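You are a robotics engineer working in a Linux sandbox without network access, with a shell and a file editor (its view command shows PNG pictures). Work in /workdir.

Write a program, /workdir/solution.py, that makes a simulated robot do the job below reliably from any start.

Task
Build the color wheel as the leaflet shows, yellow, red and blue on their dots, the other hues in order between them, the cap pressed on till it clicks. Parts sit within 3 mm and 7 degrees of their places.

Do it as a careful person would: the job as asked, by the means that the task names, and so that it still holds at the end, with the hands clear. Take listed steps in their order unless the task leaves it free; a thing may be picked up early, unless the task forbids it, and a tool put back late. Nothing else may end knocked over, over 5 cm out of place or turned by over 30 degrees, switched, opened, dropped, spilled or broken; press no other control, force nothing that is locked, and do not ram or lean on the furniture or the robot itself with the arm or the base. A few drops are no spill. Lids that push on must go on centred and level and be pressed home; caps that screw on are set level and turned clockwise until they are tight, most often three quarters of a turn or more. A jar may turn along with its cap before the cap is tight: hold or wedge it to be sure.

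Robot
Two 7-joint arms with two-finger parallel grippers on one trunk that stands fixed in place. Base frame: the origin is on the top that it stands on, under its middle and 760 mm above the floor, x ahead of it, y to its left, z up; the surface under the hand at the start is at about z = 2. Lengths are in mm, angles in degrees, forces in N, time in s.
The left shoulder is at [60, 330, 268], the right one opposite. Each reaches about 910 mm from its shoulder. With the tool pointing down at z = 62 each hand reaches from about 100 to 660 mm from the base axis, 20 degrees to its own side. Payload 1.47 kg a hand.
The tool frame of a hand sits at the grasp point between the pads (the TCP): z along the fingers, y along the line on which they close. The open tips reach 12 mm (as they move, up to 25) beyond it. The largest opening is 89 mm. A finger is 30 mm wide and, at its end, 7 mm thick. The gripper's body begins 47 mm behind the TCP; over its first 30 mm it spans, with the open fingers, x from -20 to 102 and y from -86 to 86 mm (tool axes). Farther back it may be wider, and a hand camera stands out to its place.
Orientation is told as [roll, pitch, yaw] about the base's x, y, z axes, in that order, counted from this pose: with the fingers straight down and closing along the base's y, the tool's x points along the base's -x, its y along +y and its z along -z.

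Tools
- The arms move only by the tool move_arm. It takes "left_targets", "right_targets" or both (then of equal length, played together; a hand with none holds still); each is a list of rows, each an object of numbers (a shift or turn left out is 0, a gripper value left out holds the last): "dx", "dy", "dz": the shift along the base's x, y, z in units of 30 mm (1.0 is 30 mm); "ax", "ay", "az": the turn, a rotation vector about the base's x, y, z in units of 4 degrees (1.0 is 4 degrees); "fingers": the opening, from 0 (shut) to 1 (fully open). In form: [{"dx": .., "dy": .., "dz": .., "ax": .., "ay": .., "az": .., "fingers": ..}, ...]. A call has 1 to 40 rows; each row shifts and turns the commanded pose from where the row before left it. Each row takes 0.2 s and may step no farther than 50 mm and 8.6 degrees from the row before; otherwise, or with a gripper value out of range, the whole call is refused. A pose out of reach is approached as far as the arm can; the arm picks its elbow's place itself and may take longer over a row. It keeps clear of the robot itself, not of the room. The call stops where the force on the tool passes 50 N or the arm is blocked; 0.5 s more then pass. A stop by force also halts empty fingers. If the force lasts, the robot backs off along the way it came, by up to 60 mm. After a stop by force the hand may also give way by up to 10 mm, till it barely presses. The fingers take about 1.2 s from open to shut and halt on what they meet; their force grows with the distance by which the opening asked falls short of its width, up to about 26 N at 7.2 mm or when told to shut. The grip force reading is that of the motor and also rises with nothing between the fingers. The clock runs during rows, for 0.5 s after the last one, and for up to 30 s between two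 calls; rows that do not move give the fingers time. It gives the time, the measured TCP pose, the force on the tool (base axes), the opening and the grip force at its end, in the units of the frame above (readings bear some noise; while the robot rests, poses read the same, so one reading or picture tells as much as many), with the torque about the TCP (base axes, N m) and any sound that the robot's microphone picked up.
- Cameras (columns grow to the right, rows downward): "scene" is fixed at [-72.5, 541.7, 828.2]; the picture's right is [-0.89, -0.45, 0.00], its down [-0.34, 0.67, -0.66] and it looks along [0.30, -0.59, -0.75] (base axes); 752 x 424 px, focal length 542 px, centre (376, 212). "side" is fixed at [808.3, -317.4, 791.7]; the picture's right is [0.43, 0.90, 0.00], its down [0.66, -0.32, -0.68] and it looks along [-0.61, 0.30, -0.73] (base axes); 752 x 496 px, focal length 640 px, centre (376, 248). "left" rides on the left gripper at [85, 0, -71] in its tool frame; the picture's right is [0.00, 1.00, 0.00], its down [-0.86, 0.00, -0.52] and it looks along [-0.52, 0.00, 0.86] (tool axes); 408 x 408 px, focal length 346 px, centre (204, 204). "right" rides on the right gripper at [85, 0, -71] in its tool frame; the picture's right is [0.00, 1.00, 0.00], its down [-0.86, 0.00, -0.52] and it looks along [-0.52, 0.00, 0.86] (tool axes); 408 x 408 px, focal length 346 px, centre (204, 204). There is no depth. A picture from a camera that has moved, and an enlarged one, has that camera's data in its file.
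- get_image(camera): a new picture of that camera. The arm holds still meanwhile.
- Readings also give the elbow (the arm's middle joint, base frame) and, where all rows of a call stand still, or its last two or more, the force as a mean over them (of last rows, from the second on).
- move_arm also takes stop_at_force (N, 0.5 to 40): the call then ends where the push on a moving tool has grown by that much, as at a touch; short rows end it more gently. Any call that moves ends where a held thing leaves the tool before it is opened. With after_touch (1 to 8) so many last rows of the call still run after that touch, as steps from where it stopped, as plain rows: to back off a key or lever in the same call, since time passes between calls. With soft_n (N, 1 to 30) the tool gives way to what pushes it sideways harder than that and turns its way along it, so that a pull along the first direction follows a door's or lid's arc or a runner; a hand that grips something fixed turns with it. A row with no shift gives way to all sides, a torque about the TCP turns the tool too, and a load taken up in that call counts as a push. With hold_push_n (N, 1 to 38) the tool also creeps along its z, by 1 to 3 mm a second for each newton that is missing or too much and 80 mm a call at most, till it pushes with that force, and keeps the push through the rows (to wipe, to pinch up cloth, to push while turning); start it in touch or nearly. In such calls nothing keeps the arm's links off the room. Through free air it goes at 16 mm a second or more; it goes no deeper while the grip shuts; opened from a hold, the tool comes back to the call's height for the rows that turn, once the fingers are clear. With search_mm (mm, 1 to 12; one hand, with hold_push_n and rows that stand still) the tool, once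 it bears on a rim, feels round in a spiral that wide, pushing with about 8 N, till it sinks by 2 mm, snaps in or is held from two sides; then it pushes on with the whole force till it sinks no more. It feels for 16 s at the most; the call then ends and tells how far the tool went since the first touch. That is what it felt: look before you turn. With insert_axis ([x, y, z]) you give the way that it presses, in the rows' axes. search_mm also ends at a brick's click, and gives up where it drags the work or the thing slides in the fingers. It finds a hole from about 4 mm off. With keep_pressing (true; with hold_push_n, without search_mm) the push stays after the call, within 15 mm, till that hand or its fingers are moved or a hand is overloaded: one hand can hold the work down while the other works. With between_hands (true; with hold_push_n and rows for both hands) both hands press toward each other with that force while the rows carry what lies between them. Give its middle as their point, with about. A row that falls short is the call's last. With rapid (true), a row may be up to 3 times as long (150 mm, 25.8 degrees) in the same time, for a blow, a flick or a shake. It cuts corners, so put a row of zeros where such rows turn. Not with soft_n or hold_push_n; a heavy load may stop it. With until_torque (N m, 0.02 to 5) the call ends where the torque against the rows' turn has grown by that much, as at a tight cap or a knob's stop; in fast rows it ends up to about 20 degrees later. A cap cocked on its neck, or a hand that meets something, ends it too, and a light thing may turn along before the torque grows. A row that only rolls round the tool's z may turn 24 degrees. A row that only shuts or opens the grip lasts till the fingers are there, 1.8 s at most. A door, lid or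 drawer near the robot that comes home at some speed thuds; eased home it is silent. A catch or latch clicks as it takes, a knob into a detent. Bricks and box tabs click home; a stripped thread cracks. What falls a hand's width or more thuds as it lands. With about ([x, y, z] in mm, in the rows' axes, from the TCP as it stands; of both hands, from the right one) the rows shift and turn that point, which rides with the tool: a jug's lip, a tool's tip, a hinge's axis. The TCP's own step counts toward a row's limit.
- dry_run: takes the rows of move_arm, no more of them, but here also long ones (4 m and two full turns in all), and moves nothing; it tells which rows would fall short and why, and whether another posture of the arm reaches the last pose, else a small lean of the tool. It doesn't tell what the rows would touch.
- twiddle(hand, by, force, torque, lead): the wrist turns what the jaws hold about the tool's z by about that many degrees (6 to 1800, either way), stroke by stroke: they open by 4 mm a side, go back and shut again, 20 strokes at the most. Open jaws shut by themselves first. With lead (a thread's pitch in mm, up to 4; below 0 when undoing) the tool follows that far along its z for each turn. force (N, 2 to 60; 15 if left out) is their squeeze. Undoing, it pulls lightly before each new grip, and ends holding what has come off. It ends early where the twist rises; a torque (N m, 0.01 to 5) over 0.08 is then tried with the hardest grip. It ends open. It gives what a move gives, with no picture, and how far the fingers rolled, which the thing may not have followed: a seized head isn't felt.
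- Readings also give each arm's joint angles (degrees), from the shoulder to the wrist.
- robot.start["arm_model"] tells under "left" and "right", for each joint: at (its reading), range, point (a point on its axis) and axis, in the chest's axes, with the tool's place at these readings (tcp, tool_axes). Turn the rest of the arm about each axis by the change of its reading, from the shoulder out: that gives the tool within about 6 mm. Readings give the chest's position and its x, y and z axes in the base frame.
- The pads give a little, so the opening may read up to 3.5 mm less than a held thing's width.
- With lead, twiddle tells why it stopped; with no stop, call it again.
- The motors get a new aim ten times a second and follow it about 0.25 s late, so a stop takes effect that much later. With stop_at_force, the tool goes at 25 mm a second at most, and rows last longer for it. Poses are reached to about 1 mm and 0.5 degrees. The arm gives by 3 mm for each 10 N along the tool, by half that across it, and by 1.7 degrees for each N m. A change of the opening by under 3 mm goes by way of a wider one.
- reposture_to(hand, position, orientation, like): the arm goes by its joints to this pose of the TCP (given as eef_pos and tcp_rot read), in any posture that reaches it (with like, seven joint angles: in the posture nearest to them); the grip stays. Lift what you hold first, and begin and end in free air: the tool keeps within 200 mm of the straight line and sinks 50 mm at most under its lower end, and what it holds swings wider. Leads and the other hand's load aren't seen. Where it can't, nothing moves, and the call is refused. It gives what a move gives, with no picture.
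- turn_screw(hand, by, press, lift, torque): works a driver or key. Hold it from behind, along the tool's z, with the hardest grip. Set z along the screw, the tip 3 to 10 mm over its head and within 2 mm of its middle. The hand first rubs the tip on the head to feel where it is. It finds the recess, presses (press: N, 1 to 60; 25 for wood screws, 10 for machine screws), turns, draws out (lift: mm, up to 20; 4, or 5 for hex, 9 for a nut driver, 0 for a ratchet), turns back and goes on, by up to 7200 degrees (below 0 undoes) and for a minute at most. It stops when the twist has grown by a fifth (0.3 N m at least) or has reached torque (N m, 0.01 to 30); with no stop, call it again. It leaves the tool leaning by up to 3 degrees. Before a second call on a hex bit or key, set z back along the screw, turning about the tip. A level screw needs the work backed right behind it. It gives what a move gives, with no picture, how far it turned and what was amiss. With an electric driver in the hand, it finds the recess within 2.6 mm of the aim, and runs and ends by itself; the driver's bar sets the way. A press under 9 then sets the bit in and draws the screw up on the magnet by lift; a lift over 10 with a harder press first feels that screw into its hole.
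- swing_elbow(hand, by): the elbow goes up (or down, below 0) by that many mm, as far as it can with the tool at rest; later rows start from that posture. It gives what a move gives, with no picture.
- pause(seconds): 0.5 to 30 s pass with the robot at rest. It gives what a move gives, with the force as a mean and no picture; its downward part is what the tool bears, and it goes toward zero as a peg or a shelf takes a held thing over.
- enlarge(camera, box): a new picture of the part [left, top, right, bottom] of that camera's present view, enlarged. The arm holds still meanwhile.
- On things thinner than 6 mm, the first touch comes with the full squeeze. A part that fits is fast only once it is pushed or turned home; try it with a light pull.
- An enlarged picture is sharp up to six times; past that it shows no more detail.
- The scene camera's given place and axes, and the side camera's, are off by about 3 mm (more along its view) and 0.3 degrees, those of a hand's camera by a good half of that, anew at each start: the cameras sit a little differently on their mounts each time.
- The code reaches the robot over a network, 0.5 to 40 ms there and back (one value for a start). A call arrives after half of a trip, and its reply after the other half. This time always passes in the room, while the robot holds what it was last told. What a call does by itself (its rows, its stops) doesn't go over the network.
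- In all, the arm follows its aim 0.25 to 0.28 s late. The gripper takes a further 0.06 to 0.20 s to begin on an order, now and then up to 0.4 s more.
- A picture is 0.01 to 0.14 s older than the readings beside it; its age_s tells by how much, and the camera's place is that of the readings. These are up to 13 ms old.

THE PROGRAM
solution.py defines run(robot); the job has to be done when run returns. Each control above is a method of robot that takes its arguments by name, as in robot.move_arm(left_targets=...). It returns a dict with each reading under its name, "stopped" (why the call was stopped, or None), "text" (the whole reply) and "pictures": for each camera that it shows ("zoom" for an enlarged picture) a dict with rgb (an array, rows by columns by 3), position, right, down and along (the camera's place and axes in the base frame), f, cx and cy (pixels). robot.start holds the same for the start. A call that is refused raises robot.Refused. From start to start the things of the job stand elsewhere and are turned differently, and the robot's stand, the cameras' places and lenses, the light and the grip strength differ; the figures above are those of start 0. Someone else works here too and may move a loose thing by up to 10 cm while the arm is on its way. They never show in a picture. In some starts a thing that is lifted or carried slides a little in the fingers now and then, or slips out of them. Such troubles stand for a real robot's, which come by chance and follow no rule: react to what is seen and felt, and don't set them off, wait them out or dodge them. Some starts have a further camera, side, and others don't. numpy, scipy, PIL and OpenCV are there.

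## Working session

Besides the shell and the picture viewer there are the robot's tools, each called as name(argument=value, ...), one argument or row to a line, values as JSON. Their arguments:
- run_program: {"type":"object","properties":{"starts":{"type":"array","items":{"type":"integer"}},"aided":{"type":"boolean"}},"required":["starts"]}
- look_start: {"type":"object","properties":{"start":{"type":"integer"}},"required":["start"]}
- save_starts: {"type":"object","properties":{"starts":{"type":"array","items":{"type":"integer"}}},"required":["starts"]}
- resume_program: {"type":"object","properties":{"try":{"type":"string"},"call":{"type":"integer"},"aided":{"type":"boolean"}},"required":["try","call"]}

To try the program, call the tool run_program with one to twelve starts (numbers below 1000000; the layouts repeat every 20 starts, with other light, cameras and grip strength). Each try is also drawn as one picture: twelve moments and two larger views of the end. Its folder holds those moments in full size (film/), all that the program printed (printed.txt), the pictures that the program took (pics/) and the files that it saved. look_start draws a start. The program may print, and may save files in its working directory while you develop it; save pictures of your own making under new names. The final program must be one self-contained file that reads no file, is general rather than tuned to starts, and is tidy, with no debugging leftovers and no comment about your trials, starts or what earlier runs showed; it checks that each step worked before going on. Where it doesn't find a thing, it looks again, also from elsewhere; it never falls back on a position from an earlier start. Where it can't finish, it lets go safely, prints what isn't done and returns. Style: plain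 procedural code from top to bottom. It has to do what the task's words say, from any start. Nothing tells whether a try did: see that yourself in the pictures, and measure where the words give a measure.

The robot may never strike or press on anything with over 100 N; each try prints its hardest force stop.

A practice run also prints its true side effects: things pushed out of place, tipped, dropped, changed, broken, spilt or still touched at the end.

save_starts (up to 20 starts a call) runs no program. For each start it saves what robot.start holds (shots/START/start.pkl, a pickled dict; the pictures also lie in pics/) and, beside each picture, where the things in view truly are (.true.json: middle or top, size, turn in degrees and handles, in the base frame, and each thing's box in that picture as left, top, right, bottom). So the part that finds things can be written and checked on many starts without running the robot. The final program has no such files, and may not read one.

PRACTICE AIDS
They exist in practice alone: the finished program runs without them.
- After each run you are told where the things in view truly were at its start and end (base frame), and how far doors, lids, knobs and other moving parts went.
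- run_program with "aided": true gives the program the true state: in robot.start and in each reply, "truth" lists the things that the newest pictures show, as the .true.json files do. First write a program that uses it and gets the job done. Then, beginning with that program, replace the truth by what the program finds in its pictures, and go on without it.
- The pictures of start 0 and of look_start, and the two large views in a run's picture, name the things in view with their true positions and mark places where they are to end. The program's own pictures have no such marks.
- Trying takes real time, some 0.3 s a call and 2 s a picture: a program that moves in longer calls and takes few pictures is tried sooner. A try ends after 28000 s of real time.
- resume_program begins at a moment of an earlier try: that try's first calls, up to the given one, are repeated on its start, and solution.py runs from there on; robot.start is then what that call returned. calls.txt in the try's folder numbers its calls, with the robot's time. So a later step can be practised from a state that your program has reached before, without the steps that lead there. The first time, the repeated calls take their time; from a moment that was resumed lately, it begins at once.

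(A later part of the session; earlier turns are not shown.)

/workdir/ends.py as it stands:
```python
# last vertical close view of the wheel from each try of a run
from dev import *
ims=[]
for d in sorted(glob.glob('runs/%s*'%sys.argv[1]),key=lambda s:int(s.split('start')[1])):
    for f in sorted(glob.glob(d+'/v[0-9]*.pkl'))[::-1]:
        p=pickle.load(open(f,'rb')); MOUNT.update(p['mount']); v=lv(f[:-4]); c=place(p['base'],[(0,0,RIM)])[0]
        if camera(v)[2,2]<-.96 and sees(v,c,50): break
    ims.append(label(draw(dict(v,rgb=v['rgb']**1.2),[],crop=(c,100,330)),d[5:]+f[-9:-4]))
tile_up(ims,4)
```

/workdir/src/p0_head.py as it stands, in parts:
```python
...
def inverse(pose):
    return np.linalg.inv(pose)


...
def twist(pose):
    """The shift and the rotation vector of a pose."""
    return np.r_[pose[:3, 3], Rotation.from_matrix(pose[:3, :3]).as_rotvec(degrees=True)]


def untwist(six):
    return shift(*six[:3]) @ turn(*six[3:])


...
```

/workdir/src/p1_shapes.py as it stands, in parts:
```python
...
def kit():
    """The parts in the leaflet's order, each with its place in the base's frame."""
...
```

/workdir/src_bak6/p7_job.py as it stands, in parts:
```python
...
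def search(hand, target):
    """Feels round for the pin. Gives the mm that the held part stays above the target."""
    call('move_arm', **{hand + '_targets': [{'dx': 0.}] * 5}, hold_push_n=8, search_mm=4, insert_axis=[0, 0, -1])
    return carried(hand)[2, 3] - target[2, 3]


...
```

run_program(
  starts=[120,121,122,123,124,125,126,127,128,129,130,131],
)

```text
start 120: the program ran to its end; ended at 1434 s after 937 calls; force stops 0; side effects: none; picture: runs/031_start120/film.png
truly, at the start (base frame, mm): color wheel base middle [222.0, -59.0, 34.0], turned 90.0 degrees; yellow tile middle [267.0, 165.0, 23.0], turned -90.0 degrees; amber tile middle [325.0, 110.0, 21.0], turned -98.0 degrees; orange tile middle [209.0, 220.0, 23.0], turned 90.0 degrees; vermilion tile middle [331.0, 318.0, 17.0], turned 115.0 degrees; red tile middle [190.0, 85.0, 23.0], turned -52.0 degrees; magenta tile middle [340.0, 219.0, 21.0], turned 173.0 degrees; violet tile middle [209.0, 275.0, 23.0], turned -90.0 degrees; indigo tile middle [267.0, 220.0, 21.0], turned -98.0 degrees; blue tile middle [325.0, 165.0, 23.0], turned 80.0 degrees; teal tile middle [209.0, 165.0, 21.0], turned -80.0 degrees; green tile middle [266.0, 73.0, 21.0], turned 126.0 degrees; lime tile middle [267.0, 275.0, 21.0], turned 80.0 degrees; yellow center piece middle [265.0, -313.0, 23.0], turned -90.0 degrees; red center piece middle [323.0, -313.0, 23.0], turned -90.0 degrees; blue center piece middle [202.0, -367.0, 23.0], turned 71.0 degrees
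truly, at the end (base frame, mm): color wheel base middle [222.0, -58.0, 34.0], turned 90.0 degrees; yellow tile middle [154.0, -59.0, 30.0], turned 90.0 degrees; amber tile middle [164.0, -25.0, 29.0], turned 60.0 degrees; orange tile middle [187.0, -1.0, 31.0], turned 30.0 degrees; vermilion tile middle [221.0, 8.0, 30.0], turned 0.0 degrees; red tile middle [254.0, 0.0, 32.0], turned -30.0 degrees; magenta tile middle [280.0, -25.0, 31.0], turned -59.0 degrees; violet tile middle [289.0, -58.0, 33.0], turned -90.0 degrees; indigo tile middle [280.0, -92.0, 31.0], turned -119.0 degrees; blue tile middle [256.0, -116.0, 32.0], turned -150.0 degrees; teal tile middle [222.0, -125.0, 30.0], turned -180.0 degrees; green tile middle [188.0, -117.0, 31.0], turned 150.0 degrees; lime tile middle [164.0, -93.0, 29.0], turned 120.0 degrees; yellow center piece middle [192.0, -59.0, 31.0], turned 90.0 degrees; red center piece middle [236.0, -33.0, 32.0], turned -29.0 degrees; blue center piece middle [236.0, -84.0, 32.0], turned -150.0 degrees
The color wheel is built.

start 121: the program ran to its end; ended at 1301 s after 877 calls; force stops 0; side effects: none; picture: runs/031_start121/film.png
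truly, at the start (base frame, mm): color wheel base middle [220.0, -19.0, 34.0], turned 102.0 degrees; yellow tile middle [267.0, 265.0, 23.0], turned -90.0 degrees; amber tile middle [325.0, 210.0, 21.0], turned -98.0 degrees; orange tile middle [209.0, 320.0, 23.0], turned 90.0 degrees; vermilion tile middle [336.0, 414.0, 19.0], turned 46.0 degrees; red tile middle [198.0, 207.0, 23.0], turned -109.0 degrees; magenta tile middle [333.0, 355.0, 21.0], turned -2.0 degrees; violet tile middle [198.0, 416.0, 20.0], turned -42.0 degrees; indigo tile middle [267.0, 320.0, 21.0], turned -98.0 degrees; blue tile middle [325.0, 265.0, 23.0], turned 80.0 degrees; teal tile middle [209.0, 265.0, 21.0], turned -80.0 degrees; green tile middle [264.0, 183.0, 23.0], turned -20.0 degrees; lime tile middle [267.0, 375.0, 21.0], turned 80.0 degrees; yellow center piece middle [265.0, -213.0, 23.0], turned -90.0 degrees; red center piece middle [323.0, -213.0, 23.0], turned -90.0 degrees; blue center piece middle [170.0, -232.0, 21.0], turned -47.0 degrees
truly, at the end (base frame, mm): color wheel base middle [219.0, -18.0, 34.0], turned 102.0 degrees; yellow tile middle [154.0, -32.0, 30.0], turned 102.0 degrees; amber tile middle [156.0, 3.0, 29.0], turned 72.0 degrees; orange tile middle [175.0, 32.0, 31.0], turned 42.0 degrees; vermilion tile middle [205.0, 48.0, 30.0], turned 12.0 degrees; red tile middle [240.0, 46.0, 32.0], turned -18.0 degrees; magenta tile middle [269.0, 27.0, 31.0], turned -49.0 degrees; violet tile middle [285.0, -5.0, 33.0], turned -78.0 degrees; indigo tile middle [283.0, -39.0, 31.0], turned -108.0 degrees; blue tile middle [263.0, -68.0, 32.0], turned -138.0 degrees; teal tile middle [234.0, -84.0, 30.0], turned -168.0 degrees; green tile middle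 [198.0, -81.0, 31.0], turned 162.0 degrees; lime tile middle [169.0, -63.0, 29.0], turned 132.0 degrees; yellow center piece middle [190.0, -24.0, 31.0], turned 102.0 degrees; red center piece middle [228.0, 10.0, 32.0], turned -18.0 degrees; blue center piece middle [239.0, -40.0, 32.0], turned -138.0 degrees
The color wheel is built.

start 122: the program ran to its end; ended at 1266 s after 858 calls; force stops 0; side effects: none; picture: runs/031_start122/film.png
truly, at the start (base frame, mm): color wheel base middle [225.0, 35.0, 34.0], turned 179.0 degrees; yellow tile middle [267.0, 265.0, 23.0], turned -90.0 degrees; amber tile middle [356.0, 171.0, 18.0], turned 0.0 degrees; orange tile middle [209.0, 320.0, 23.0], turned 90.0 degrees; vermilion tile middle [325.0, 375.0, 21.0], turned -80.0 degrees; red tile middle [209.0, 210.0, 23.0], turned -105.0 degrees; magenta tile middle [325.0, 320.0, 21.0], turned -105.0 degrees; violet tile middle [209.0, 375.0, 23.0], turned -90.0 degrees; indigo tile middle [267.0, 320.0, 21.0], turned -98.0 degrees; blue tile middle [325.0, 265.0, 23.0], turned 80.0 degrees; teal tile middle [209.0, 265.0, 21.0], turned -80.0 degrees; green tile middle [267.0, 210.0, 23.0], turned 90.0 degrees; lime tile middle [267.0, 375.0, 21.0], turned 80.0 degrees; yellow center piece middle [266.0, -147.0, 21.0], turned -91.0 degrees; red center piece middle [315.0, -255.0, 23.0], turned 8.0 degrees; blue center piece middle [181.0, -161.0, 23.0], turned 57.0 degrees
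truly, at the end (base frame, mm): color wheel base middle [224.0, 35.0, 34.0], turned 179.0 degrees; yellow tile middle [223.0, -32.0, 32.0], turned 179.0 degrees; amber tile middle [189.0, -23.0, 30.0], turned 149.0 degrees; orange tile middle [166.0, 3.0, 31.0], turned 119.0 degrees; vermilion tile middle [157.0, 37.0, 29.0], turned 89.0 degrees; red tile middle [167.0, 70.0, 31.0], turned 59.0 degrees; magenta tile middle [192.0, 93.0, 30.0], turned 28.0 degrees; violet tile middle [225.0, 102.0, 32.0], turned -2.0 degrees; indigo tile middle [259.0, 92.0, 31.0], turned -31.0 degrees; blue tile middle [283.0, 67.0, 33.0], turned -61.0 degrees; teal tile middle [292.0, 34.0, 31.0], turned -91.0 degrees; green tile middle [281.0, -1.0, 33.0], turned -121.0 degrees; lime tile middle [257.0, -24.0, 31.0], turned -151.0 degrees; yellow center piece middle [223.0, 5.0, 32.0], turned 179.0 degrees; red center piece middle [199.0, 50.0, 31.0], turned 58.0 degrees; blue center piece middle [250.0, 49.0, 32.0], turned -61.0 degrees
The color wheel is built.

start 123: the program ran to its end; ended at 1167 s after 793 calls; force stops 0; side effects: none; picture: runs/031_start123/film.png
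truly, at the start (base frame, mm): color wheel base middle [267.0, 60.0, 35.0], turned -90.0 degrees; yellow tile middle [267.0, 315.0, 23.0], turned -90.0 degrees; amber tile middle [325.0, 260.0, 21.0], turned -98.0 degrees; orange tile middle [209.0, 370.0, 23.0], turned 90.0 degrees; vermilion tile middle [337.0, 445.0, 21.0], turned 172.0 degrees; red tile middle [163.0, 223.0, 17.0], turned -131.0 degrees; magenta tile middle [325.0, 370.0, 21.0], turned -105.0 degrees; violet tile middle [209.0, 425.0, 23.0], turned -90.0 degrees; indigo tile middle [267.0, 370.0, 21.0], turned -98.0 degrees; blue tile middle [325.0, 315.0, 23.0], turned 80.0 degrees; teal tile middle [202.0, 295.0, 21.0], turned 79.0 degrees; green tile middle [267.0, 260.0, 23.0], turned 90.0 degrees; lime tile middle [267.0, 456.0, 21.0], turned -138.0 degrees; yellow center piece middle [265.0, -163.0, 23.0], turned -90.0 degrees; red center piece middle [323.0, -163.0, 23.0], turned -90.0 degrees; blue center piece middle [207.0, -163.0, 23.0], turned -90.0 degrees
truly, at the end (base frame, mm): color wheel base middle [267.0, 60.0, 35.0], turned -90.0 degrees; yellow tile middle [334.0, 60.0, 33.0], turned -90.0 degrees; amber tile middle [325.0, 26.0, 31.0], turned -120.0 degrees; orange tile middle [301.0, 1.0, 33.0], turned -150.0 degrees; vermilion tile middle [267.0, -7.0, 31.0], turned 180.0 degrees; red tile middle [234.0, 3.0, 33.0], turned 150.0 degrees; magenta tile middle [209.0, 27.0, 31.0], turned 120.0 degrees; violet tile middle [200.0, 61.0, 33.0], turned 90.0 degrees; indigo tile middle [209.0, 93.0, 31.0], turned 60.0 degrees; blue tile middle [234.0, 119.0, 33.0], turned 30.0 degrees; teal tile middle [267.0, 127.0, 31.0], turned 0.0 degrees; green tile middle [301.0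, 117.0, 33.0], turned -30.0 degrees; lime tile middle [325.0, 93.0, 31.0], turned -60.0 degrees; yellow center piece middle [297.0, 60.0, 33.0], turned -90.0 degrees; red center piece middle [252.0, 34.0, 33.0], turned 150.0 degrees; blue center piece middle [253.0, 86.0, 33.0], turned 29.0 degrees
The color wheel is built.

start 124: the program ran to its end; ended at 1393 s after 916 calls; force stops 0; side effects: none; picture: runs/031_start124/film.png
truly, at the start (base frame, mm): color wheel base middle [266.0, -88.0, 35.0], turned -92.0 degrees; yellow tile middle [267.0, 165.0, 23.0], turned -90.0 degrees; amber tile middle [325.0, 110.0, 21.0], turned -98.0 degrees; orange tile middle [209.0, 220.0, 23.0], turned 90.0 degrees; vermilion tile middle [329.0, 295.0, 21.0], turned -5.0 degrees; red tile middle [216.0, 72.0, 20.0], turned -97.0 degrees; magenta tile middle [325.0, 220.0, 21.0], turned -105.0 degrees; violet tile middle [209.0, 275.0, 23.0], turned -90.0 degrees; indigo tile middle [267.0, 220.0, 21.0], turned -98.0 degrees; blue tile middle [325.0, 165.0, 23.0], turned 80.0 degrees; teal tile middle [209.0, 165.0, 21.0], turned -80.0 degrees; green tile middle [267.0, 110.0, 23.0], turned 90.0 degrees; lime tile middle [267.0, 314.0, 18.0], turned 139.0 degrees; yellow center piece middle [257.0, -354.0, 23.0], turned -88.0 degrees; red center piece middle [320.0, -307.0, 23.0], turned -93.0 degrees; blue center piece middle [191.0, -284.0, 23.0], turned -90.0 degrees
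truly, at the end (base frame, mm): color wheel base middle [266.0, -87.0, 35.0], turned -92.0 degrees; yellow tile middle [333.0, -89.0, 33.0], turned -91.0 degrees; amber tile middle [323.0, -122.0, 31.0], turned -121.0 degrees; orange tile middle [298.0, -145.0, 33.0], turned -152.0 degrees; vermilion tile middle [264.0, -154.0, 31.0], turned 178.0 degrees; red tile middle [231.0, -144.0, 33.0], turned 148.0 degrees; magenta tile middle [207.0, -119.0, 31.0], turned 119.0 degrees; violet tile middle [199.0, -85.0, 33.0], turned 88.0 degrees; indigo tile middle [209.0, -52.0, 31.0], turned 58.0 degrees; blue tile middle [233.0, -28.0, 33.0], turned 28.0 degrees; teal tile middle [268.0, -20.0, 31.0], turned -2.0 degrees; green tile middle [301.0, -30.0, 33.0], turned -32.0 degrees; lime tile middle [324.0, -55.0, 31.0], turned -62.0 degrees; yellow center piece middle [296.0, -88.0, 33.0], turned -91.0 degrees; red center piece middle [250.0, -112.0, 33.0], turned 148.0 degrees; blue center piece middle [251.0, -61.0, 33.0], turned 28.0 degrees
The color wheel is built.

start 125: the program ran to its end; ended at 1241 s after 822 calls; force stops 0; side effects: none; picture: runs/031_start125/film.png
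truly, at the start (base frame, mm): color wheel base middle [229.0, 39.0, 34.0], turned 171.0 degrees; yellow tile middle [267.0, 265.0, 23.0], turned -90.0 degrees; amber tile middle [317.0, 184.0, 21.0], turned 95.0 degrees; orange tile middle [209.0, 320.0, 23.0], turned 90.0 degrees; vermilion tile middle [325.0, 375.0, 21.0], turned -80.0 degrees; red tile middle [207.0, 173.0, 20.0], turned -13.0 degrees; magenta tile middle [325.0, 320.0, 21.0], turned -105.0 degrees; violet tile middle [209.0, 375.0, 23.0], turned -90.0 degrees; indigo tile middle [267.0, 320.0, 21.0], turned -98.0 degrees; blue tile middle [333.0, 237.0, 23.0], turned -173.0 degrees; teal tile middle [209.0, 265.0, 21.0], turned -80.0 degrees; green tile middle [267.0, 210.0, 23.0], turned 90.0 degrees; lime tile middle [267.0, 375.0, 21.0], turned 80.0 degrees; yellow center piece middle [265.0, -213.0, 23.0], turned -90.0 degrees; red center piece middle [323.0, -213.0, 23.0], turned -90.0 degrees; blue center piece middle [179.0, -197.0, 23.0], turned 28.0 degrees
truly, at the end (base frame, mm): color wheel base middle [229.0, 39.0, 34.0], turned 171.0 degrees; yellow tile middle [219.0, -26.0, 32.0], turned 172.0 degrees; amber tile middle [186.0, -13.0, 30.0], turned 141.0 degrees; orange tile middle [166.0, 14.0, 31.0], turned 111.0 degrees; vermilion tile middle [162.0, 49.0, 29.0], turned 81.0 degrees; red tile middle [177.0, 82.0, 31.0], turned 51.0 degrees; magenta tile middle [205.0, 102.0, 30.0], turned 22.0 degrees; violet tile middle [239.0, 106.0, 32.0], turned -9.0 degrees; indigo tile middle [271.0, 92.0, 31.0], turned -39.0 degrees; blue tile middle [291.0, 64.0, 33.0], turned -68.0 degrees; teal tile middle [295.0, 29.0, 31.0], turned -99.0 degrees; green tile middle [281.0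, -3.0, 33.0], turned -128.0 degrees; lime tile middle [254.0, -23.0, 31.0], turned -158.0 degrees; yellow center piece middle [224.0, 10.0, 32.0], turned 172.0 degrees; red center piece middle [206.0, 58.0, 31.0], turned 51.0 degrees; blue center piece middle [257.0, 50.0, 32.0], turned -68.0 degrees
The color wheel is built.

start 126: the program ran to its end; ended at 1321 s after 882 calls; force stops 0; side effects: none; picture: runs/031_start126/film.png
truly, at the start (base frame, mm): color wheel base middle [230.0, 4.0, 34.0], turned -169.0 degrees; yellow tile middle [267.0, 265.0, 23.0], turned -90.0 degrees; amber tile middle [325.0, 210.0, 21.0], turned -98.0 degrees; orange tile middle [209.0, 320.0, 23.0], turned 90.0 degrees; vermilion tile middle [341.0, 413.0, 19.0], turned -86.0 degrees; red tile middle [209.0, 210.0, 23.0], turned -105.0 degrees; magenta tile middle [325.0, 320.0, 21.0], turned -105.0 degrees; violet tile middle [164.0, 385.0, 19.0], turned 75.0 degrees; indigo tile middle [267.0, 320.0, 21.0], turned -98.0 degrees; blue tile middle [325.0, 265.0, 23.0], turned 80.0 degrees; teal tile middle [209.0, 265.0, 21.0], turned -80.0 degrees; green tile middle [267.0, 210.0, 23.0], turned 90.0 degrees; lime tile middle [267.0, 375.0, 21.0], turned 80.0 degrees; yellow center piece middle [265.0, -213.0, 23.0], turned -90.0 degrees; red center piece middle [323.0, -213.0, 23.0], turned -90.0 degrees; blue center piece middle [170.0, -207.0, 20.0], turned 81.0 degrees
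truly, at the end (base frame, mm): color wheel base middle [228.0, 4.0, 34.0], turned -169.0 degrees; yellow tile middle [241.0, -62.0, 32.0], turned -168.0 degrees; amber tile middle [207.0, -60.0, 30.0], turned 162.0 degrees; orange tile middle [178.0, -40.0, 31.0], turned 131.0 degrees; vermilion tile middle [163.0, -9.0, 29.0], turned 102.0 degrees; red tile middle [165.0, 25.0, 31.0], turned 71.0 degrees; magenta tile middle [185.0, 54.0, 30.0], turned 42.0 degrees; violet tile middle [215.0, 70.0, 32.0], turned 11.0 degrees; indigo tile middle [250.0, 67.0, 31.0], turned -19.0 degrees; blue tile middle [278.0, 48.0, 33.0], turned -49.0 degrees; teal tile middle [294.0, 17.0, 31.0], turned -79.0 degrees; green tile middle [292.0, -18.0, 33.0], turned -109.0 degrees; lime tile middle [273.0, -46.0, 31.0], turned -139.0 degrees; yellow center piece middle [235.0, -25.0, 32.0], turned -168.0 degrees; red center piece middle [200.0, 14.0, 31.0], turned 71.0 degrees; blue center piece middle [250.0, 23.0, 32.0], turned -49.0 degrees
The color wheel is built.

start 127: the program ran to its end; ended at 1153 s after 795 calls; force stops 0; side effects: none; picture: runs/031_start127/film.png
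truly, at the start (base frame, mm): color wheel base middle [243.0, -23.0, 35.0], turned -80.0 degrees; yellow tile middle [267.0, 265.0, 23.0], turned -90.0 degrees; amber tile middle [325.0, 210.0, 21.0], turned -98.0 degrees; orange tile middle [165.0, 330.0, 18.0], turned -89.0 degrees; vermilion tile middle [325.0, 375.0, 21.0], turned -80.0 degrees; red tile middle [167.0, 190.0, 19.0], turned -71.0 degrees; magenta tile middle [325.0, 320.0, 21.0], turned -105.0 degrees; violet tile middle [200.0, 397.0, 23.0], turned -6.0 degrees; indigo tile middle [267.0, 320.0, 21.0], turned -98.0 degrees; blue tile middle [325.0, 265.0, 23.0], turned 80.0 degrees; teal tile middle [209.0, 265.0, 21.0], turned -80.0 degrees; green tile middle [267.0, 210.0, 23.0], turned 90.0 degrees; lime tile middle [267.0, 375.0, 21.0], turned 80.0 degrees; yellow center piece middle [265.0, -213.0, 23.0], turned -90.0 degrees; red center piece middle [323.0, -213.0, 23.0], turned -90.0 degrees; blue center piece middle [182.0, -207.0, 23.0], turned 108.0 degrees
truly, at the end (base frame, mm): color wheel base middle [243.0, -23.0, 35.0], turned -80.0 degrees; yellow tile middle [309.0, -12.0, 33.0], turned -80.0 degrees; amber tile middle [306.0, -46.0, 31.0], turned -109.0 degrees; orange tile middle [287.0, -74.0, 33.0], turned -140.0 degrees; vermilion tile middle [255.0, -89.0, 31.0], turned -170.0 degrees; red tile middle [220.0, -86.0, 33.0], turned 161.0 degrees; magenta tile middle [193.0, -66.0, 31.0], turned 130.0 degrees; violet tile middle [177.0, -36.0, 33.0], turned 100.0 degrees; indigo tile middle [181.0, -1.0, 31.0], turned 70.0 degrees; blue tile middle [201.0, 28.0, 33.0], turned 40.0 degrees; teal tile middle [232.0, 42.0, 31.0], turned 10.0 degrees; green tile middle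 [266.0, 40.0, 33.0], turned -20.0 degrees; lime tile middle [295.0, 19.0, 31.0], turned -50.0 degrees; yellow center piece middle [273.0, -18.0, 33.0], turned -80.0 degrees; red center piece middle [233.0, -52.0, 33.0], turned 160.0 degrees; blue center piece middle [224.0, 0.0, 33.0], turned 40.0 degrees
The color wheel is built.

start 128: the program ran to its end; ended at 1230 s after 826 calls; force stops 0; side effects: none; picture: runs/031_start128/film.png
truly, at the start (base frame, mm): color wheel base middle [263.0, -17.0, 35.0], turned 3.0 degrees; yellow tile middle [267.0, 265.0, 23.0], turned -90.0 degrees; amber tile middle [341.0, 186.0, 21.0], turned -128.0 degrees; orange tile middle [209.0, 320.0, 23.0], turned 90.0 degrees; vermilion tile middle [325.0, 375.0, 21.0], turned -80.0 degrees; red tile middle [209.0, 211.0, 23.0], turned -105.0 degrees; magenta tile middle [325.0, 321.0, 21.0], turned -105.0 degrees; violet tile middle [179.0, 391.0, 23.0], turned -70.0 degrees; indigo tile middle [267.0, 321.0, 21.0], turned -98.0 degrees; blue tile middle [325.0, 265.0, 23.0], turned 80.0 degrees; teal tile middle [209.0, 265.0, 21.0], turned -80.0 degrees; green tile middle [267.0, 210.0, 23.0], turned 90.0 degrees; lime tile middle [267.0, 375.0, 21.0], turned 80.0 degrees; yellow center piece middle [265.0, -213.0, 23.0], turned -90.0 degrees; red center piece middle [326.0, -170.0, 23.0], turned 78.0 degrees; blue center piece middle [207.0, -213.0, 23.0], turned -90.0 degrees
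truly, at the end (base frame, mm): color wheel base middle [263.0, -16.0, 35.0], turned 3.0 degrees; yellow tile middle [259.0, 50.0, 33.0], turned 3.0 degrees; amber tile middle [294.0, 43.0, 31.0], turned -27.0 degrees; orange tile middle [320.0, 20.0, 33.0], turned -57.0 degrees; vermilion tile middle [330.0, -13.0, 31.0], turned -86.0 degrees; red tile middle [323.0, -46.0, 33.0], turned -117.0 degrees; magenta tile middle [300.0, -72.0, 31.0], turned -146.0 degrees; violet tile middle [267.0, -83.0, 33.0], turned -177.0 degrees; indigo tile middle [233.0, -76.0, 31.0], turned 153.0 degrees; blue tile middle [207.0, -53.0, 33.0], turned 123.0 degrees; teal tile middle [196.0, -20.0, 31.0], turned 93.0 degrees; green tile middle [204.0, 14.0, 33.0], turned 63.0 degrees; lime tile middle [227.0, 40.0, 31.0], turned 33.0 degrees; yellow center piece middle [261.0, 13.0, 33.0], turned 3.0 degrees; red center piece middle [290.0, -30.0, 33.0], turned -117.0 degrees; blue center piece middle [239.0, -33.0, 33.0], turned 123.0 degrees
The color wheel is built.

start 129: the program ran to its end; ended at 1262 s after 844 calls; force stops 0; side effects: none; picture: runs/031_start129/film.png
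truly, at the start (base frame, mm): color wheel base middle [240.0, -69.0, 34.0], turned -179.0 degrees; yellow tile middle [267.0, 165.0, 23.0], turned -90.0 degrees; amber tile middle [333.0, 95.0, 21.0], turned 25.0 degrees; orange tile middle [209.0, 220.0, 23.0], turned 90.0 degrees; vermilion tile middle [325.0, 275.0, 21.0], turned -80.0 degrees; red tile middle [209.0, 110.0, 23.0], turned -105.0 degrees; magenta tile middle [325.0, 220.0, 21.0], turned -105.0 degrees; violet tile middle [213.0, 294.0, 23.0], turned 175.0 degrees; indigo tile middle [267.0, 220.0, 21.0], turned -98.0 degrees; blue tile middle [325.0, 165.0, 23.0], turned 80.0 degrees; teal tile middle [209.0, 165.0, 21.0], turned -80.0 degrees; green tile middle [267.0, 110.0, 23.0], turned 90.0 degrees; lime tile middle [267.0, 275.0, 21.0], turned 80.0 degrees; yellow center piece middle [265.0, -290.0, 23.0], turned -94.0 degrees; red center piece middle [322.0, -294.0, 23.0], turned -94.0 degrees; blue center piece middle [179.0, -274.0, 23.0], turned -150.0 degrees
truly, at the end (base frame, mm): color wheel base middle [240.0, -70.0, 34.0], turned -179.0 degrees; yellow tile middle [240.0, -136.0, 32.0], turned -180.0 degrees; amber tile middle [207.0, -128.0, 30.0], turned 151.0 degrees; orange tile middle [182.0, -104.0, 31.0], turned 120.0 degrees; vermilion tile middle [172.0, -70.0, 29.0], turned 91.0 degrees; red tile middle [181.0, -37.0, 31.0], turned 61.0 degrees; magenta tile middle [206.0, -11.0, 30.0], turned 31.0 degrees; violet tile middle [238.0, -3.0, 32.0], turned 0.0 degrees; indigo tile middle [272.0, -12.0, 31.0], turned -29.0 degrees; blue tile middle [297.0, -35.0, 33.0], turned -59.0 degrees; teal tile middle [306.0, -69.0, 31.0], turned -89.0 degrees; green tile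 middle [298.0, -103.0, 33.0], turned -119.0 degrees; lime tile middle [274.0, -127.0, 31.0], turned -149.0 degrees; yellow center piece middle [241.0, -99.0, 32.0], turned -179.0 degrees; red center piece middle [214.0, -55.0, 31.0], turned 61.0 degrees; blue center piece middle [265.0, -54.0, 32.0], turned -59.0 degrees
The color wheel is built.

start 130: the program ran to its end; ended at 1726 s after 1080 calls; force stops 0; side effects: none; picture: runs/031_start130/film.png
truly, at the start (base frame, mm): color wheel base middle [267.0, -90.0, 35.0], turned -90.0 degrees; yellow tile middle [267.0, 165.0, 23.0], turned -90.0 degrees; amber tile middle [325.0, 110.0, 21.0], turned -98.0 degrees; orange tile middle [209.0, 220.0, 23.0], turned 90.0 degrees; vermilion tile middle [325.0, 275.0, 21.0], turned -80.0 degrees; red tile middle [169.0, 96.0, 20.0], turned 67.0 degrees; magenta tile middle [325.0, 220.0, 21.0], turned -105.0 degrees; violet tile middle [209.0, 275.0, 23.0], turned -90.0 degrees; indigo tile middle [267.0, 220.0, 21.0], turned -98.0 degrees; blue tile middle [325.0, 165.0, 23.0], turned 80.0 degrees; teal tile middle [209.0, 165.0, 21.0], turned -80.0 degrees; green tile middle [267.0, 110.0, 23.0], turned 90.0 degrees; lime tile middle [267.0, 275.0, 21.0], turned 80.0 degrees; yellow center piece middle [265.0, -313.0, 23.0], turned -90.0 degrees; red center piece middle [323.0, -313.0, 23.0], turned -90.0 degrees; blue center piece middle [178.0, -266.0, 23.0], turned 107.0 degrees
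truly, at the end (base frame, mm): color wheel base middle [267.0, -90.0, 35.0], turned -90.0 degrees; yellow tile middle [334.0, -90.0, 33.0], turned -90.0 degrees; amber tile middle [324.0, -123.0, 31.0], turned -120.0 degrees; orange tile middle [301.0, -148.0, 33.0], turned -150.0 degrees; vermilion tile middle [267.0, -157.0, 31.0], turned -180.0 degrees; red tile middle [234.0, -148.0, 33.0], turned 150.0 degrees; magenta tile middle [209.0, -123.0, 31.0], turned 120.0 degrees; violet tile middle [200.0, -89.0, 33.0], turned 90.0 degrees; indigo tile middle [209.0, -56.0, 31.0], turned 60.0 degrees; blue tile middle [233.0, -32.0, 33.0], turned 30.0 degrees; teal tile middle [268.0, -23.0, 31.0], turned 0.0 degrees; green tile middle [301.0, -32.0, 33.0], turned -31.0 degrees; lime tile middle [325.0, -56.0, 31.0], turned -60.0 degrees; yellow center piece middle [297.0, -90.0, 33.0], turned -90.0 degrees; red center piece middle [252.0, -115.0, 33.0], turned 150.0 degrees; blue center piece middle [253.0, -64.0, 33.0], turned 30.0 degrees
The color wheel is built.

start 131: the program ran to its end; ended at 1150 s after 797 calls; force stops 0; side effects: none; picture: runs/031_start131/film.png
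truly, at the start (base frame, mm): color wheel base middle [235.0, -33.0, 35.0], turned -106.0 degrees; yellow tile middle [267.0, 215.0, 23.0], turned -90.0 degrees; amber tile middle [325.0, 160.0, 21.0], turned -98.0 degrees; orange tile middle [183.0, 270.0, 23.0], turned -15.0 degrees; vermilion tile middle [335.0, 366.0, 17.0], turned 144.0 degrees; red tile middle [211.0, 119.0, 19.0], turned -60.0 degrees; magenta tile middle [325.0, 270.0, 21.0], turned -105.0 degrees; violet tile middle [180.0, 365.0, 19.0], turned 161.0 degrees; indigo tile middle [267.0, 270.0, 21.0], turned -98.0 degrees; blue tile middle [325.0, 215.0, 23.0], turned 80.0 degrees; teal tile middle [209.0, 215.0, 21.0], turned -80.0 degrees; green tile middle [267.0, 160.0, 23.0], turned 90.0 degrees; lime tile middle [275.0, 344.0, 21.0], turned -94.0 degrees; yellow center piece middle [252.0, -250.0, 23.0], turned -95.0 degrees; red center piece middle [317.0, -242.0, 23.0], turned 67.0 degrees; blue center piece middle [173.0, -268.0, 23.0], turned 82.0 degrees
truly, at the end (base frame, mm): color wheel base middle [235.0, -33.0, 35.0], turned -106.0 degrees; yellow tile middle [299.0, -50.0, 33.0], turned -106.0 degrees; amber tile middle [281.0, -80.0, 31.0], turned -136.0 degrees; orange tile middle [251.0, -97.0, 33.0], turned -166.0 degrees; vermilion tile middle [217.0, -97.0, 31.0], turned 165.0 degrees; red tile middle [187.0, -79.0, 32.0], turned 134.0 degrees; magenta tile middle [170.0, -50.0, 31.0], turned 104.0 degrees; violet tile middle [171.0, -14.0, 32.0], turned 74.0 degrees; indigo tile middle [188.0, 15.0, 31.0], turned 44.0 degrees; blue tile middle [218.0, 33.0, 33.0], turned 15.0 degrees; teal tile middle [253.0, 31.0, 31.0], turned -16.0 degrees; green tile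 middle [282.0, 14.0, 33.0], turned -46.0 degrees; lime tile middle [300.0, -16.0, 31.0], turned -76.0 degrees; yellow center piece middle [263.0, -41.0, 33.0], turned -105.0 degrees; red center piece middle [214.0, -54.0, 33.0], turned 135.0 degrees; blue center piece middle [228.0, -4.0, 33.0], turned 14.0 degrees
The color wheel is built.
```

```bash
cd /workdir; python an2.py 031 190; python ends.py 031; grep -c snap runs/031_*/log.txt | tr '\n' ' '; grep -l "'pop\| pop" runs/031_*/log.txt
```

```text
== 031_start120 934 1428 The color wheel is built. 
   blue tile @250: i91 P !reposture_to stopped (left hand): the held thing left the tool; the  UNSEEN(v47,w0.0) PUT_ASIDE i42 i42 i92 P .h82
   missing [] (27.3s): i89 P !reposture_to stopped (right hand): the held thing left the tool; the UNSEEN(v112,w0.1) PUT_ASIDE i2 i0 FOLLOW_BASE
   teal tile @611: RESURVEY i84 P ...h76
   magenta tile @711: i90 P !move_arm stopped in row 5 (left hand): the held thing left the tool; UNSEEN(v152,w0.0) PUT_ASIDE i2 i88 P .h77
   review astray ['yellow center piece']  (2.3s)
== 031_start121 874 1297 The color wheel is built. 
   yellow center piece @206: i89 P MISSw0.0 i91 i91 P .h80
   orange tile @480: i90 P BASE?0.87 FOLLOW_BASE BASE?0.84 FOLLOW_BASE ...h93
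   lime tile @539: i89 P BASE?0.90 FOLLOW_BASE ...h81
   review astray ['yellow center piece']  (2.1s)
   review astray ['yellow center piece']  (2.2s)
== 031_start122 854 1259 The color wheel is built. 
   violet tile @398: i84 P !ref .h91
   orange tile @494: i92 P .........PECK SLID(v101 0 -0 -2 0 -8 0) .........PECK ..h84
   review astray ['vermilion tile']  (2.0s)
== 031_start123 789 1159 The color wheel is built. 
   lime tile @452: i87 P SLID(v100 0 -0 2 -0 2 0) ..h84
   indigo tile @526: i91 P !ref SLID(v117 -0 -0 2 0 2 0) .h79
   vermilion tile @607: i91 P .....h73
   review astray ['blue center piece']  (2.3s)
== 031_start124 913 1375 The color wheel is built. 
   green tile @337: i92 P SLID(v77 -0 -0 0 -0 -0 8) ...h82
   orange tile @421: i85 P SLID(v93 0 -3 -0 -0 0 0) .h82
   teal tile @526: i89 P MISSw0.0 i81 i81 P .h72
   pointer @797: i80 P .NOTHOME44 FOLLOW_BASE NOTHOME42 i82
   review astray ['yellow center piece', 'pointer']  (2.2s)
   pointer @877: NOTHOME40 FOLLOW_BASE NOTHOME46 i79
   review astray ['pointer']  (2.4s)
   pointer @913: NOTHOME43 FOLLOW_BASE NOTHOME46 i79
== 031_start125 819 1233 The color wheel is built. 
   red center piece @169: i91 P MISSw0.1 i94 i94 P .h67
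   yellow tile @327: i92 P SLID(v71 3 -0 2 2 -1 9) .h90
   orange tile @471: i93 P BASE?0.84 FOLLOW_BASE ....h85
   magenta tile @609: i89 P SLID(v138 1 1 2 0 -2 0) .h81
== 031_start126 879 1315 The color wheel is built. 
   green tile @383: i93 P BASE?0.97 FOLLOW_BASE .h87
   violet tile @451: i77 P>rest .PUT_ASIDE i88 P .h90
   magenta tile @662: i89 P MISSw0.0 i89 i89 P .h80
== 031_start127 791 1144 The color wheel is built. 
   violet tile @365: i93 P !ref ..h89
   orange tile @437: i81 Pplate>rest .PUT_ASIDE i90 P ....h94
== 031_start128 823 1222 The color wheel is built. 
   red tile @251: i92 P SLID(v55 1 0 2 -1 0 -0) .h87
   teal tile @503: i90 P>rest .PUT_ASIDE i86 P ..h79
   review astray ['magenta tile']  (1.9s)
   review astray ['magenta tile']  (1.9s)
   collar @723: i84 P SLID(v167 2 0 -2 1 0 2) .h82
   review astray ['teal tile']  (2.1s)
== 031_start129 841 1255 The color wheel is built. 
   review astray ['teal tile']  (1.8s)
   review astray ['teal tile', 'indigo tile']  (1.8s)
   review astray ['indigo tile']  (2.0s)
== 031_start130 1077 1719 The color wheel is built. 
   yellow tile @321: i87 P MISSw0.0 i93 i93 P ..h88
   magenta tile @626: i89 P BASE?0.77 FOLLOW_BASE .h80
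   missing [] (48.8s): i43 i43 i40 i40 i37 i37 FOLLOW_BASE
   pointer @914: RESURVEY i35 i37 i42 i37 i37 i71 P .h82
   missing [] (12.5s): i26 i26 i24 i25 i27 FOLLOW_BASE
   cap @1068: RESURVEY i31 i31 i0 i63 P .h90
== 031_start131 794 1144 The color wheel is built. 
   green tile @338: i89 P SLID(v76 -0 0 -0 -1 -0 8) ..h95
   violet tile @382: i84 P SLID(v87 0 1 0 -2 0 -9) .h92
runs/031_start120/log.txt:1 runs/031_start121/log.txt:1 runs/031_start122/log.txt:1 runs/031_start123/log.txt:1 runs/031_start124/log.txt:1 runs/031_start125/log.txt:1 runs/031_start126/log.txt:1 runs/031_start127/log.txt:1 runs/031_start128/log.txt:1 runs/031_start129/log.txt:1 runs/031_start130/log.txt:1 runs/031_start131/log.txt:1 
```

View /workdir/v/a.png

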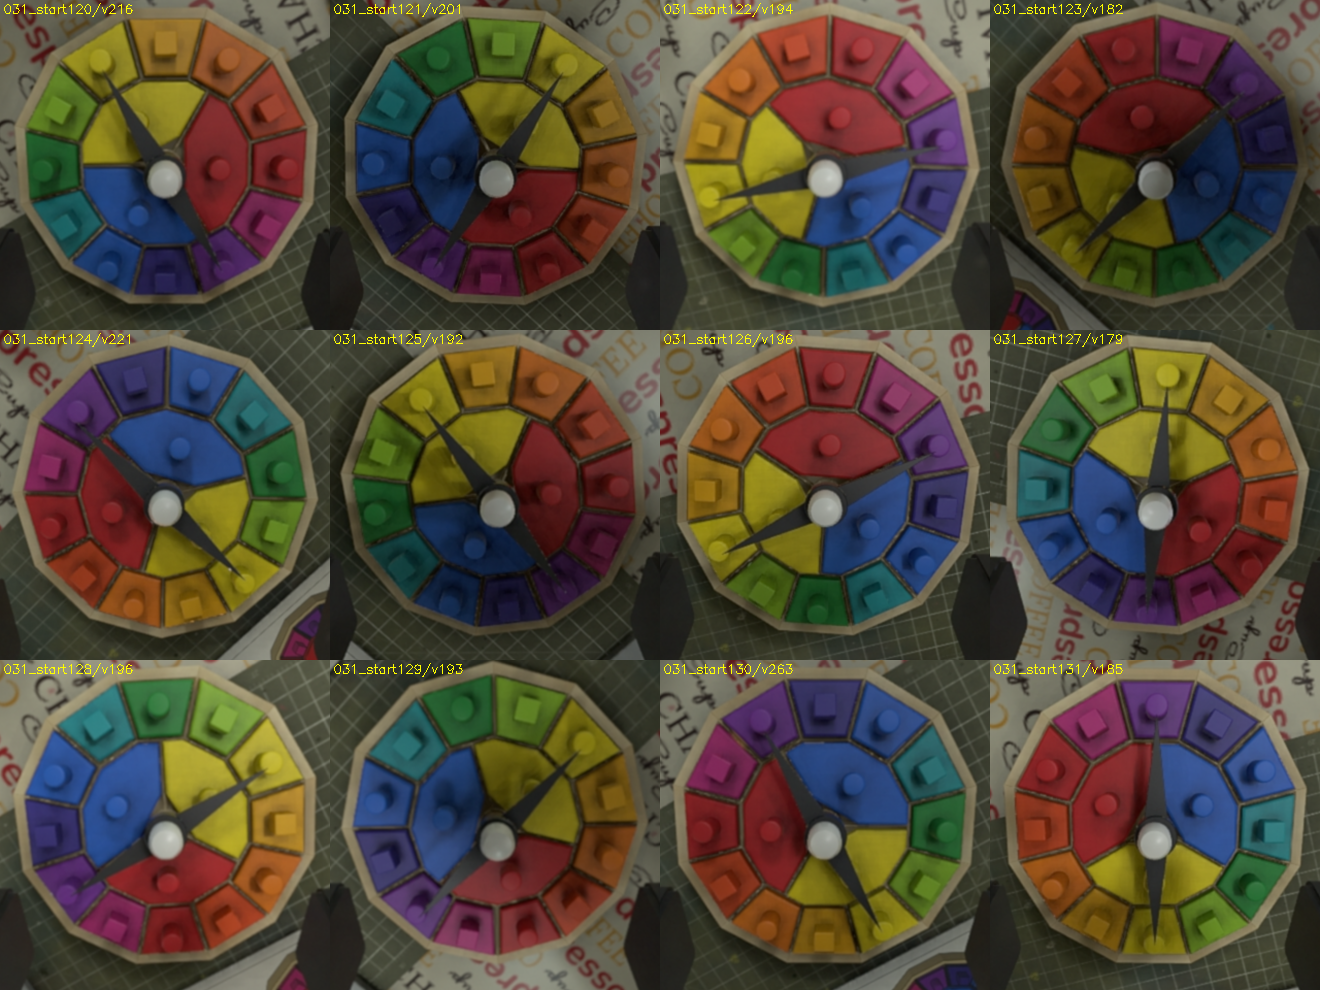

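```bash
cd /workdir; awk '/plan pointer/{c++} c==1' runs/031_start124/log.txt | grep -v '] look' | head -16 | cut -c1-170; grep 'locate pointer' runs/031_start124/log.txt | cut -c1-120;  echo; awk '/plan orange tile/{c++} c==1' runs/031_start122/log.txt | grep -v '] look' | head -40 | cut -c1-150
```

```text
[744 1102] plan pointer right  lean 15 pitch 15 c[ 9.  0. 12.] rest None 
[748 1106] support 0.80 v[174] [ 257.3 -438.3   15.8] y177.0 t0.1 
[751 1112] feel short 1.2 F[-0.2 -0.5 -0.5] 
[752 1114] take_hold True w22.0 
[758 1120] held v175 True w22.0 s[85] n2 moved [-0.2  0.8 -0.1 -0.3  0.1 -0. ] off [   0.2   -0.8   36.8    0.6   -0.5 -179.7]
[759 1120] base_in_place True 0.82 [ 0.1  0.3 -0.2  0.1 -0.   0.1] 
[762 1123] held v177 True w22.0 s[30 29] n58 moved [-0.1 -0.   0.1 -0.1  0.1  0.1] off [   0.1    0.9   23.     0.4   -0.1 -179.8]
[764 1125] held v178 True w22.0 s[26 29] n58 moved [-0.1 -0.   0.1 -0.2  0.1  0.1] off [  0.1  -0.2  22.9   0.2   0.6 179.7]
[766 1130] lower high -0.7 off [ 0.4  0.2 -0.2] F[1.  3.1 2.6] 
[766 1130] onto_pin True high -0.7 
[776 1146] stands_home False 0.44 pointer v[179, 180] [0.2 0.6] 
[785 1160] follow_base [265.8 -87.7   2.3] y-1.7 t0.1 0.87 (1.4s)
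[791 1169] stands_home False 0.42 pointer v[184, 185] [0.2 0.9] 
[797 1180] inspect pointer 0.82 [265.3 -88.2  49. ] y1.1 t0.2 mid [265.3 -88.2  54.4] v[186, 187]  (8.9s)
[797 1180] locate pointer 0.8 mm 2.8 deg [-0.4 -0.6 -0.4  0.1  0.3] (8.9s)
[797 1180] install DONE pointer (14.9s)
[744 1102] locate pointer 352.6 mm 1.3 deg  
[797 1180] locate pointer 0.8 mm 2.8 deg [-0.4 -0.6 -0.4  0.1  0.3] (8.9s)
[877 1305] locate pointer 1.2 mm 2.8 deg [-0.1 -1.1  0.6 -0.   0.2] (14.0s)
[913 1375] locate pointer 0.8 mm 2.7 deg [-0.  -0.8  0.  -0.   0.1] (14.1s)

[404 603] plan orange tile left  lean 30 pitch 30 c[12.  0. 22.] rest None 
[408 607] support 0.84 v[94] [209.4 320.3  10.3] y180.0 t0.1 
[411 613] feel short 1.4 F[0.  0.3 0.2] 
[412 615] take_hold True w12.3 
[417 620] held v95 True w12.3 s[94] n2 moved [ 0.1  0.2 -0.4 -0.2  0.1  0.3] off [-1.2  0.8 68.   0.1 -0.  -0.3]
[418 620] base_in_place True 0.89 [-0.4  1.  -0.1  0.1  0.  -0. ] 
[421 625] held v97 True w12.3 s[74 73] n58 moved [ 0.1  0.2 -0.2  0.1  0.1 -0.3] off [-0.7 -1.2 11.1 -0.1  0.5  0.4]
[423 627] held v98 True w12.3 s[75 46] n58 moved [ 0.1 -0.1 -0.1 -0.1  0.1  0.4] off [-0.4  1.  10.2  0.2  0.  -0.4]
[425 629] held v99 True w12.3 s[75 32] n58 moved [ 0.1 -0.  -0.1 -0.1  0.  -0. ] off [-0.6  1.  10.3  0.2  0.1 -0.3]
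[427 632] held v100 True w12.3 s[74 73] n58 moved [ 0.   0.  -0.1  0.   0.  -0.1] off [ 0.1  0.2 10.4  0.1  0.1  0.3]
[428 635] lower high 4.7 off [ 0.3 -0.1  0.3] F[0.  1.  0.5] 
[430 638] lower high 4.1 off [-0.4 -0.3  0.3] F[ 0.1 -1.3 -0.1] 
[432 641] lower high 4.8 off [ 0.7  0.  -0.3] F[ 0.5  0.  -0.3] 
[434 644] lower high 4.4 off [0.7 0.8 0.2] F[ 0.1 -0.1 -0.3] 
[436 647] lower high 3.1 off [-1.1 -0.8  0.3] F[ 0.1  0.3 -0.9] 
[438 650] lower high 3.6 off [ 0.6 -0.7 -0.3] F[ 0.4 -0.3 -0.1] 
[440 652] lower high 3.5 off [-0.3  1.  -0.3] F[-0.6  0.3  1.1] 
[442 655] lower high 3.6 off [ 0.6 -1.2  0.2] F[-0.3 -0.4  0.9] 
[444 658] lower high 3.7 off [0.3 0.2 0.2] F[0.9 0.1 1. ] 
[444 658] peck False 
[448 662] held v101 True w12.3 s[74 96] n4 moved [ 0.2 -0.1 -1.6  0.3 -7.5  0.2] off [ 1.   0.9 68.5  0.  -7.4 -0. ]
[449 662] base_in_place True 0.89 [-0.3  0.9 -0.   0.1  0.  -0.1] 
[452 664] held v103 True w12.3 s[96] n2 moved [-0.   0.  -0.   0.2  0.   0. ] off [-1.   1.2 68.4  0.1 -0.1 -0.3]
[453 664] base_in_place True 0.94 [-0.   0.6 -0.2  0.1  0.   0. ] 
[456 668] held v105 True w12.3 s[96] n2 moved [ 0.   0.1  0.  -0.1  0.1 -0.2] off [ 0.   0.4 10.3 -0.1  0.5 -0.1]
[457 670] lower high 3.7 off [-0.7  1.  -0.1] F[-0.2  1.1  1.2] 
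[459 673] lower high 5.1 off [ 1.2 -0.4 -0.1] F[0.2 0.2 0.1] 
[461 676] lower high 4.5 off [ 0.2 -0.4  0.3] F[0.3 0.8 0.4] 
[463 679] lower high 4.1 off [-0.3  0.3 -0.1] F[0.6 0.2 1. ] 
[465 682] lower high 4.2 off [-0.3  0.2 -0.1] F[ 0.1  1.  -0.2] 
[467 684] lower high 4.9 off [ 0.7 -0.4 -0.2] F[ 0.5  0.  -0.2] 
[469 688] lower high 3.7 off [-0.3  1.  -0.2] F[-0.4  0.9 -0.1] 
[471 691] lower high 2.5 off [-1.  -0.6  0.4] F[-0.3 -0.1 -0.1] 
[473 694] lower high 5.0 off [ 1.6 -0.5 -0.2] F[ 0.7  0.1 -0.9] 
[473 694] peck False 
[477 697] held v106 True w12.3 s[91] n2 moved [-0.2 -0.1 -0.   0.2 -0.2  0.5] off [-0.8  0.8 68.3 -0.2 -0.1 -0.7]
[478 697] base_in_place True 0.91 [-0.4  0.3 -0.1  0.1  0.1 -0.3] 
[481 702] held v108 True w12.3 s[91] n2 moved [-0.1  0.1  0.1 -0.1 -0.1 -0.1] off [-0.2  0.  11.2  0.1 -0.3  0.2]
[482 704] lower high 4.0 off [0.2 0.2 0.2] F[0.1 0.3 0. ] 
[484 707] lower high 0.4 off [-0.4 -0.7 -0.3] F[0.3 0.3 0.6] 
```

```bash
cd /workdir; cat > t57.py <<'EOF'
from dev import *
import re
from scipy.optimize import minimize
from scipy.special import ndtr
K={q['name']:q for q in kit()}; R=[]
for d in glob.glob('runs/03[01]_*')+glob.glob('runs/024_*'):
    for l in open(d+'/log.txt'):
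        w=l.split('] ',1)[1]
        if w.startswith('plan') and 'NONE' not in w:
            m=re.match(r'plan (.*?) (left|right)',w); name,hand=m[1],m[2]; b=None; rest='rest None' not in w
        if w.startswith('base_in_place'): b=np.array(re.search(r'\[(.*?)\]',w)[1].split(),float)
        if w.startswith('put_aside'): b=None
        if w.startswith('lower') and b is not None and not rest and not K[name]['on_pin']:
            h=float(w.split()[2]); o=np.array(re.search(r'off \[(.*?)\]',w)[1].split(),float); H=K[name]['home']
            t=twist(inverse(H)@untwist(b*[1,1,0,0,0,1])@H)
            R.append((h<2,*o[:2],*t[:2],K[name]['kind']=='center',hand=='left'))
R=np.array(R,float); print(len(R),R[:,0].mean(),'sd off',R[:,1:3].std(0),'sd base',R[:,3:5].std(0))
def nll(x,k=None):
    k=x[0] if k is None else k
    e=R[:,1:3]-k*R[:,3:5]-x[1:3]; c,s=x[3:5],abs(x[5])
    p=(ndtr((c-e)/s)-ndtr((-c-e)/s)).prod(1).clip(.01,.99)
    return -(R[:,0]*np.log(p)+(1-R[:,0])*np.log(1-p)).sum()
for k in (0,None,1):
    r=minimize(nll,[.5,0,0,.8,.8,.3],args=(k,),method='Nelder-Mead',options=dict(maxiter=4000)); print(k,round(r.fun,1),r.x)
EOF
python t57.py
```

```text
858 0.6060606060606061 sd off [0.47 0.49] sd base [0.3  0.35]
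0 518.8 [201.15  -0.39   0.03   1.04   0.89   0.58]
None 491.9 [ 0.87 -0.17  0.11  0.96  0.98  0.55]
1 492.4 [-42.89  -0.14   0.13   0.98   1.04   0.58]
```

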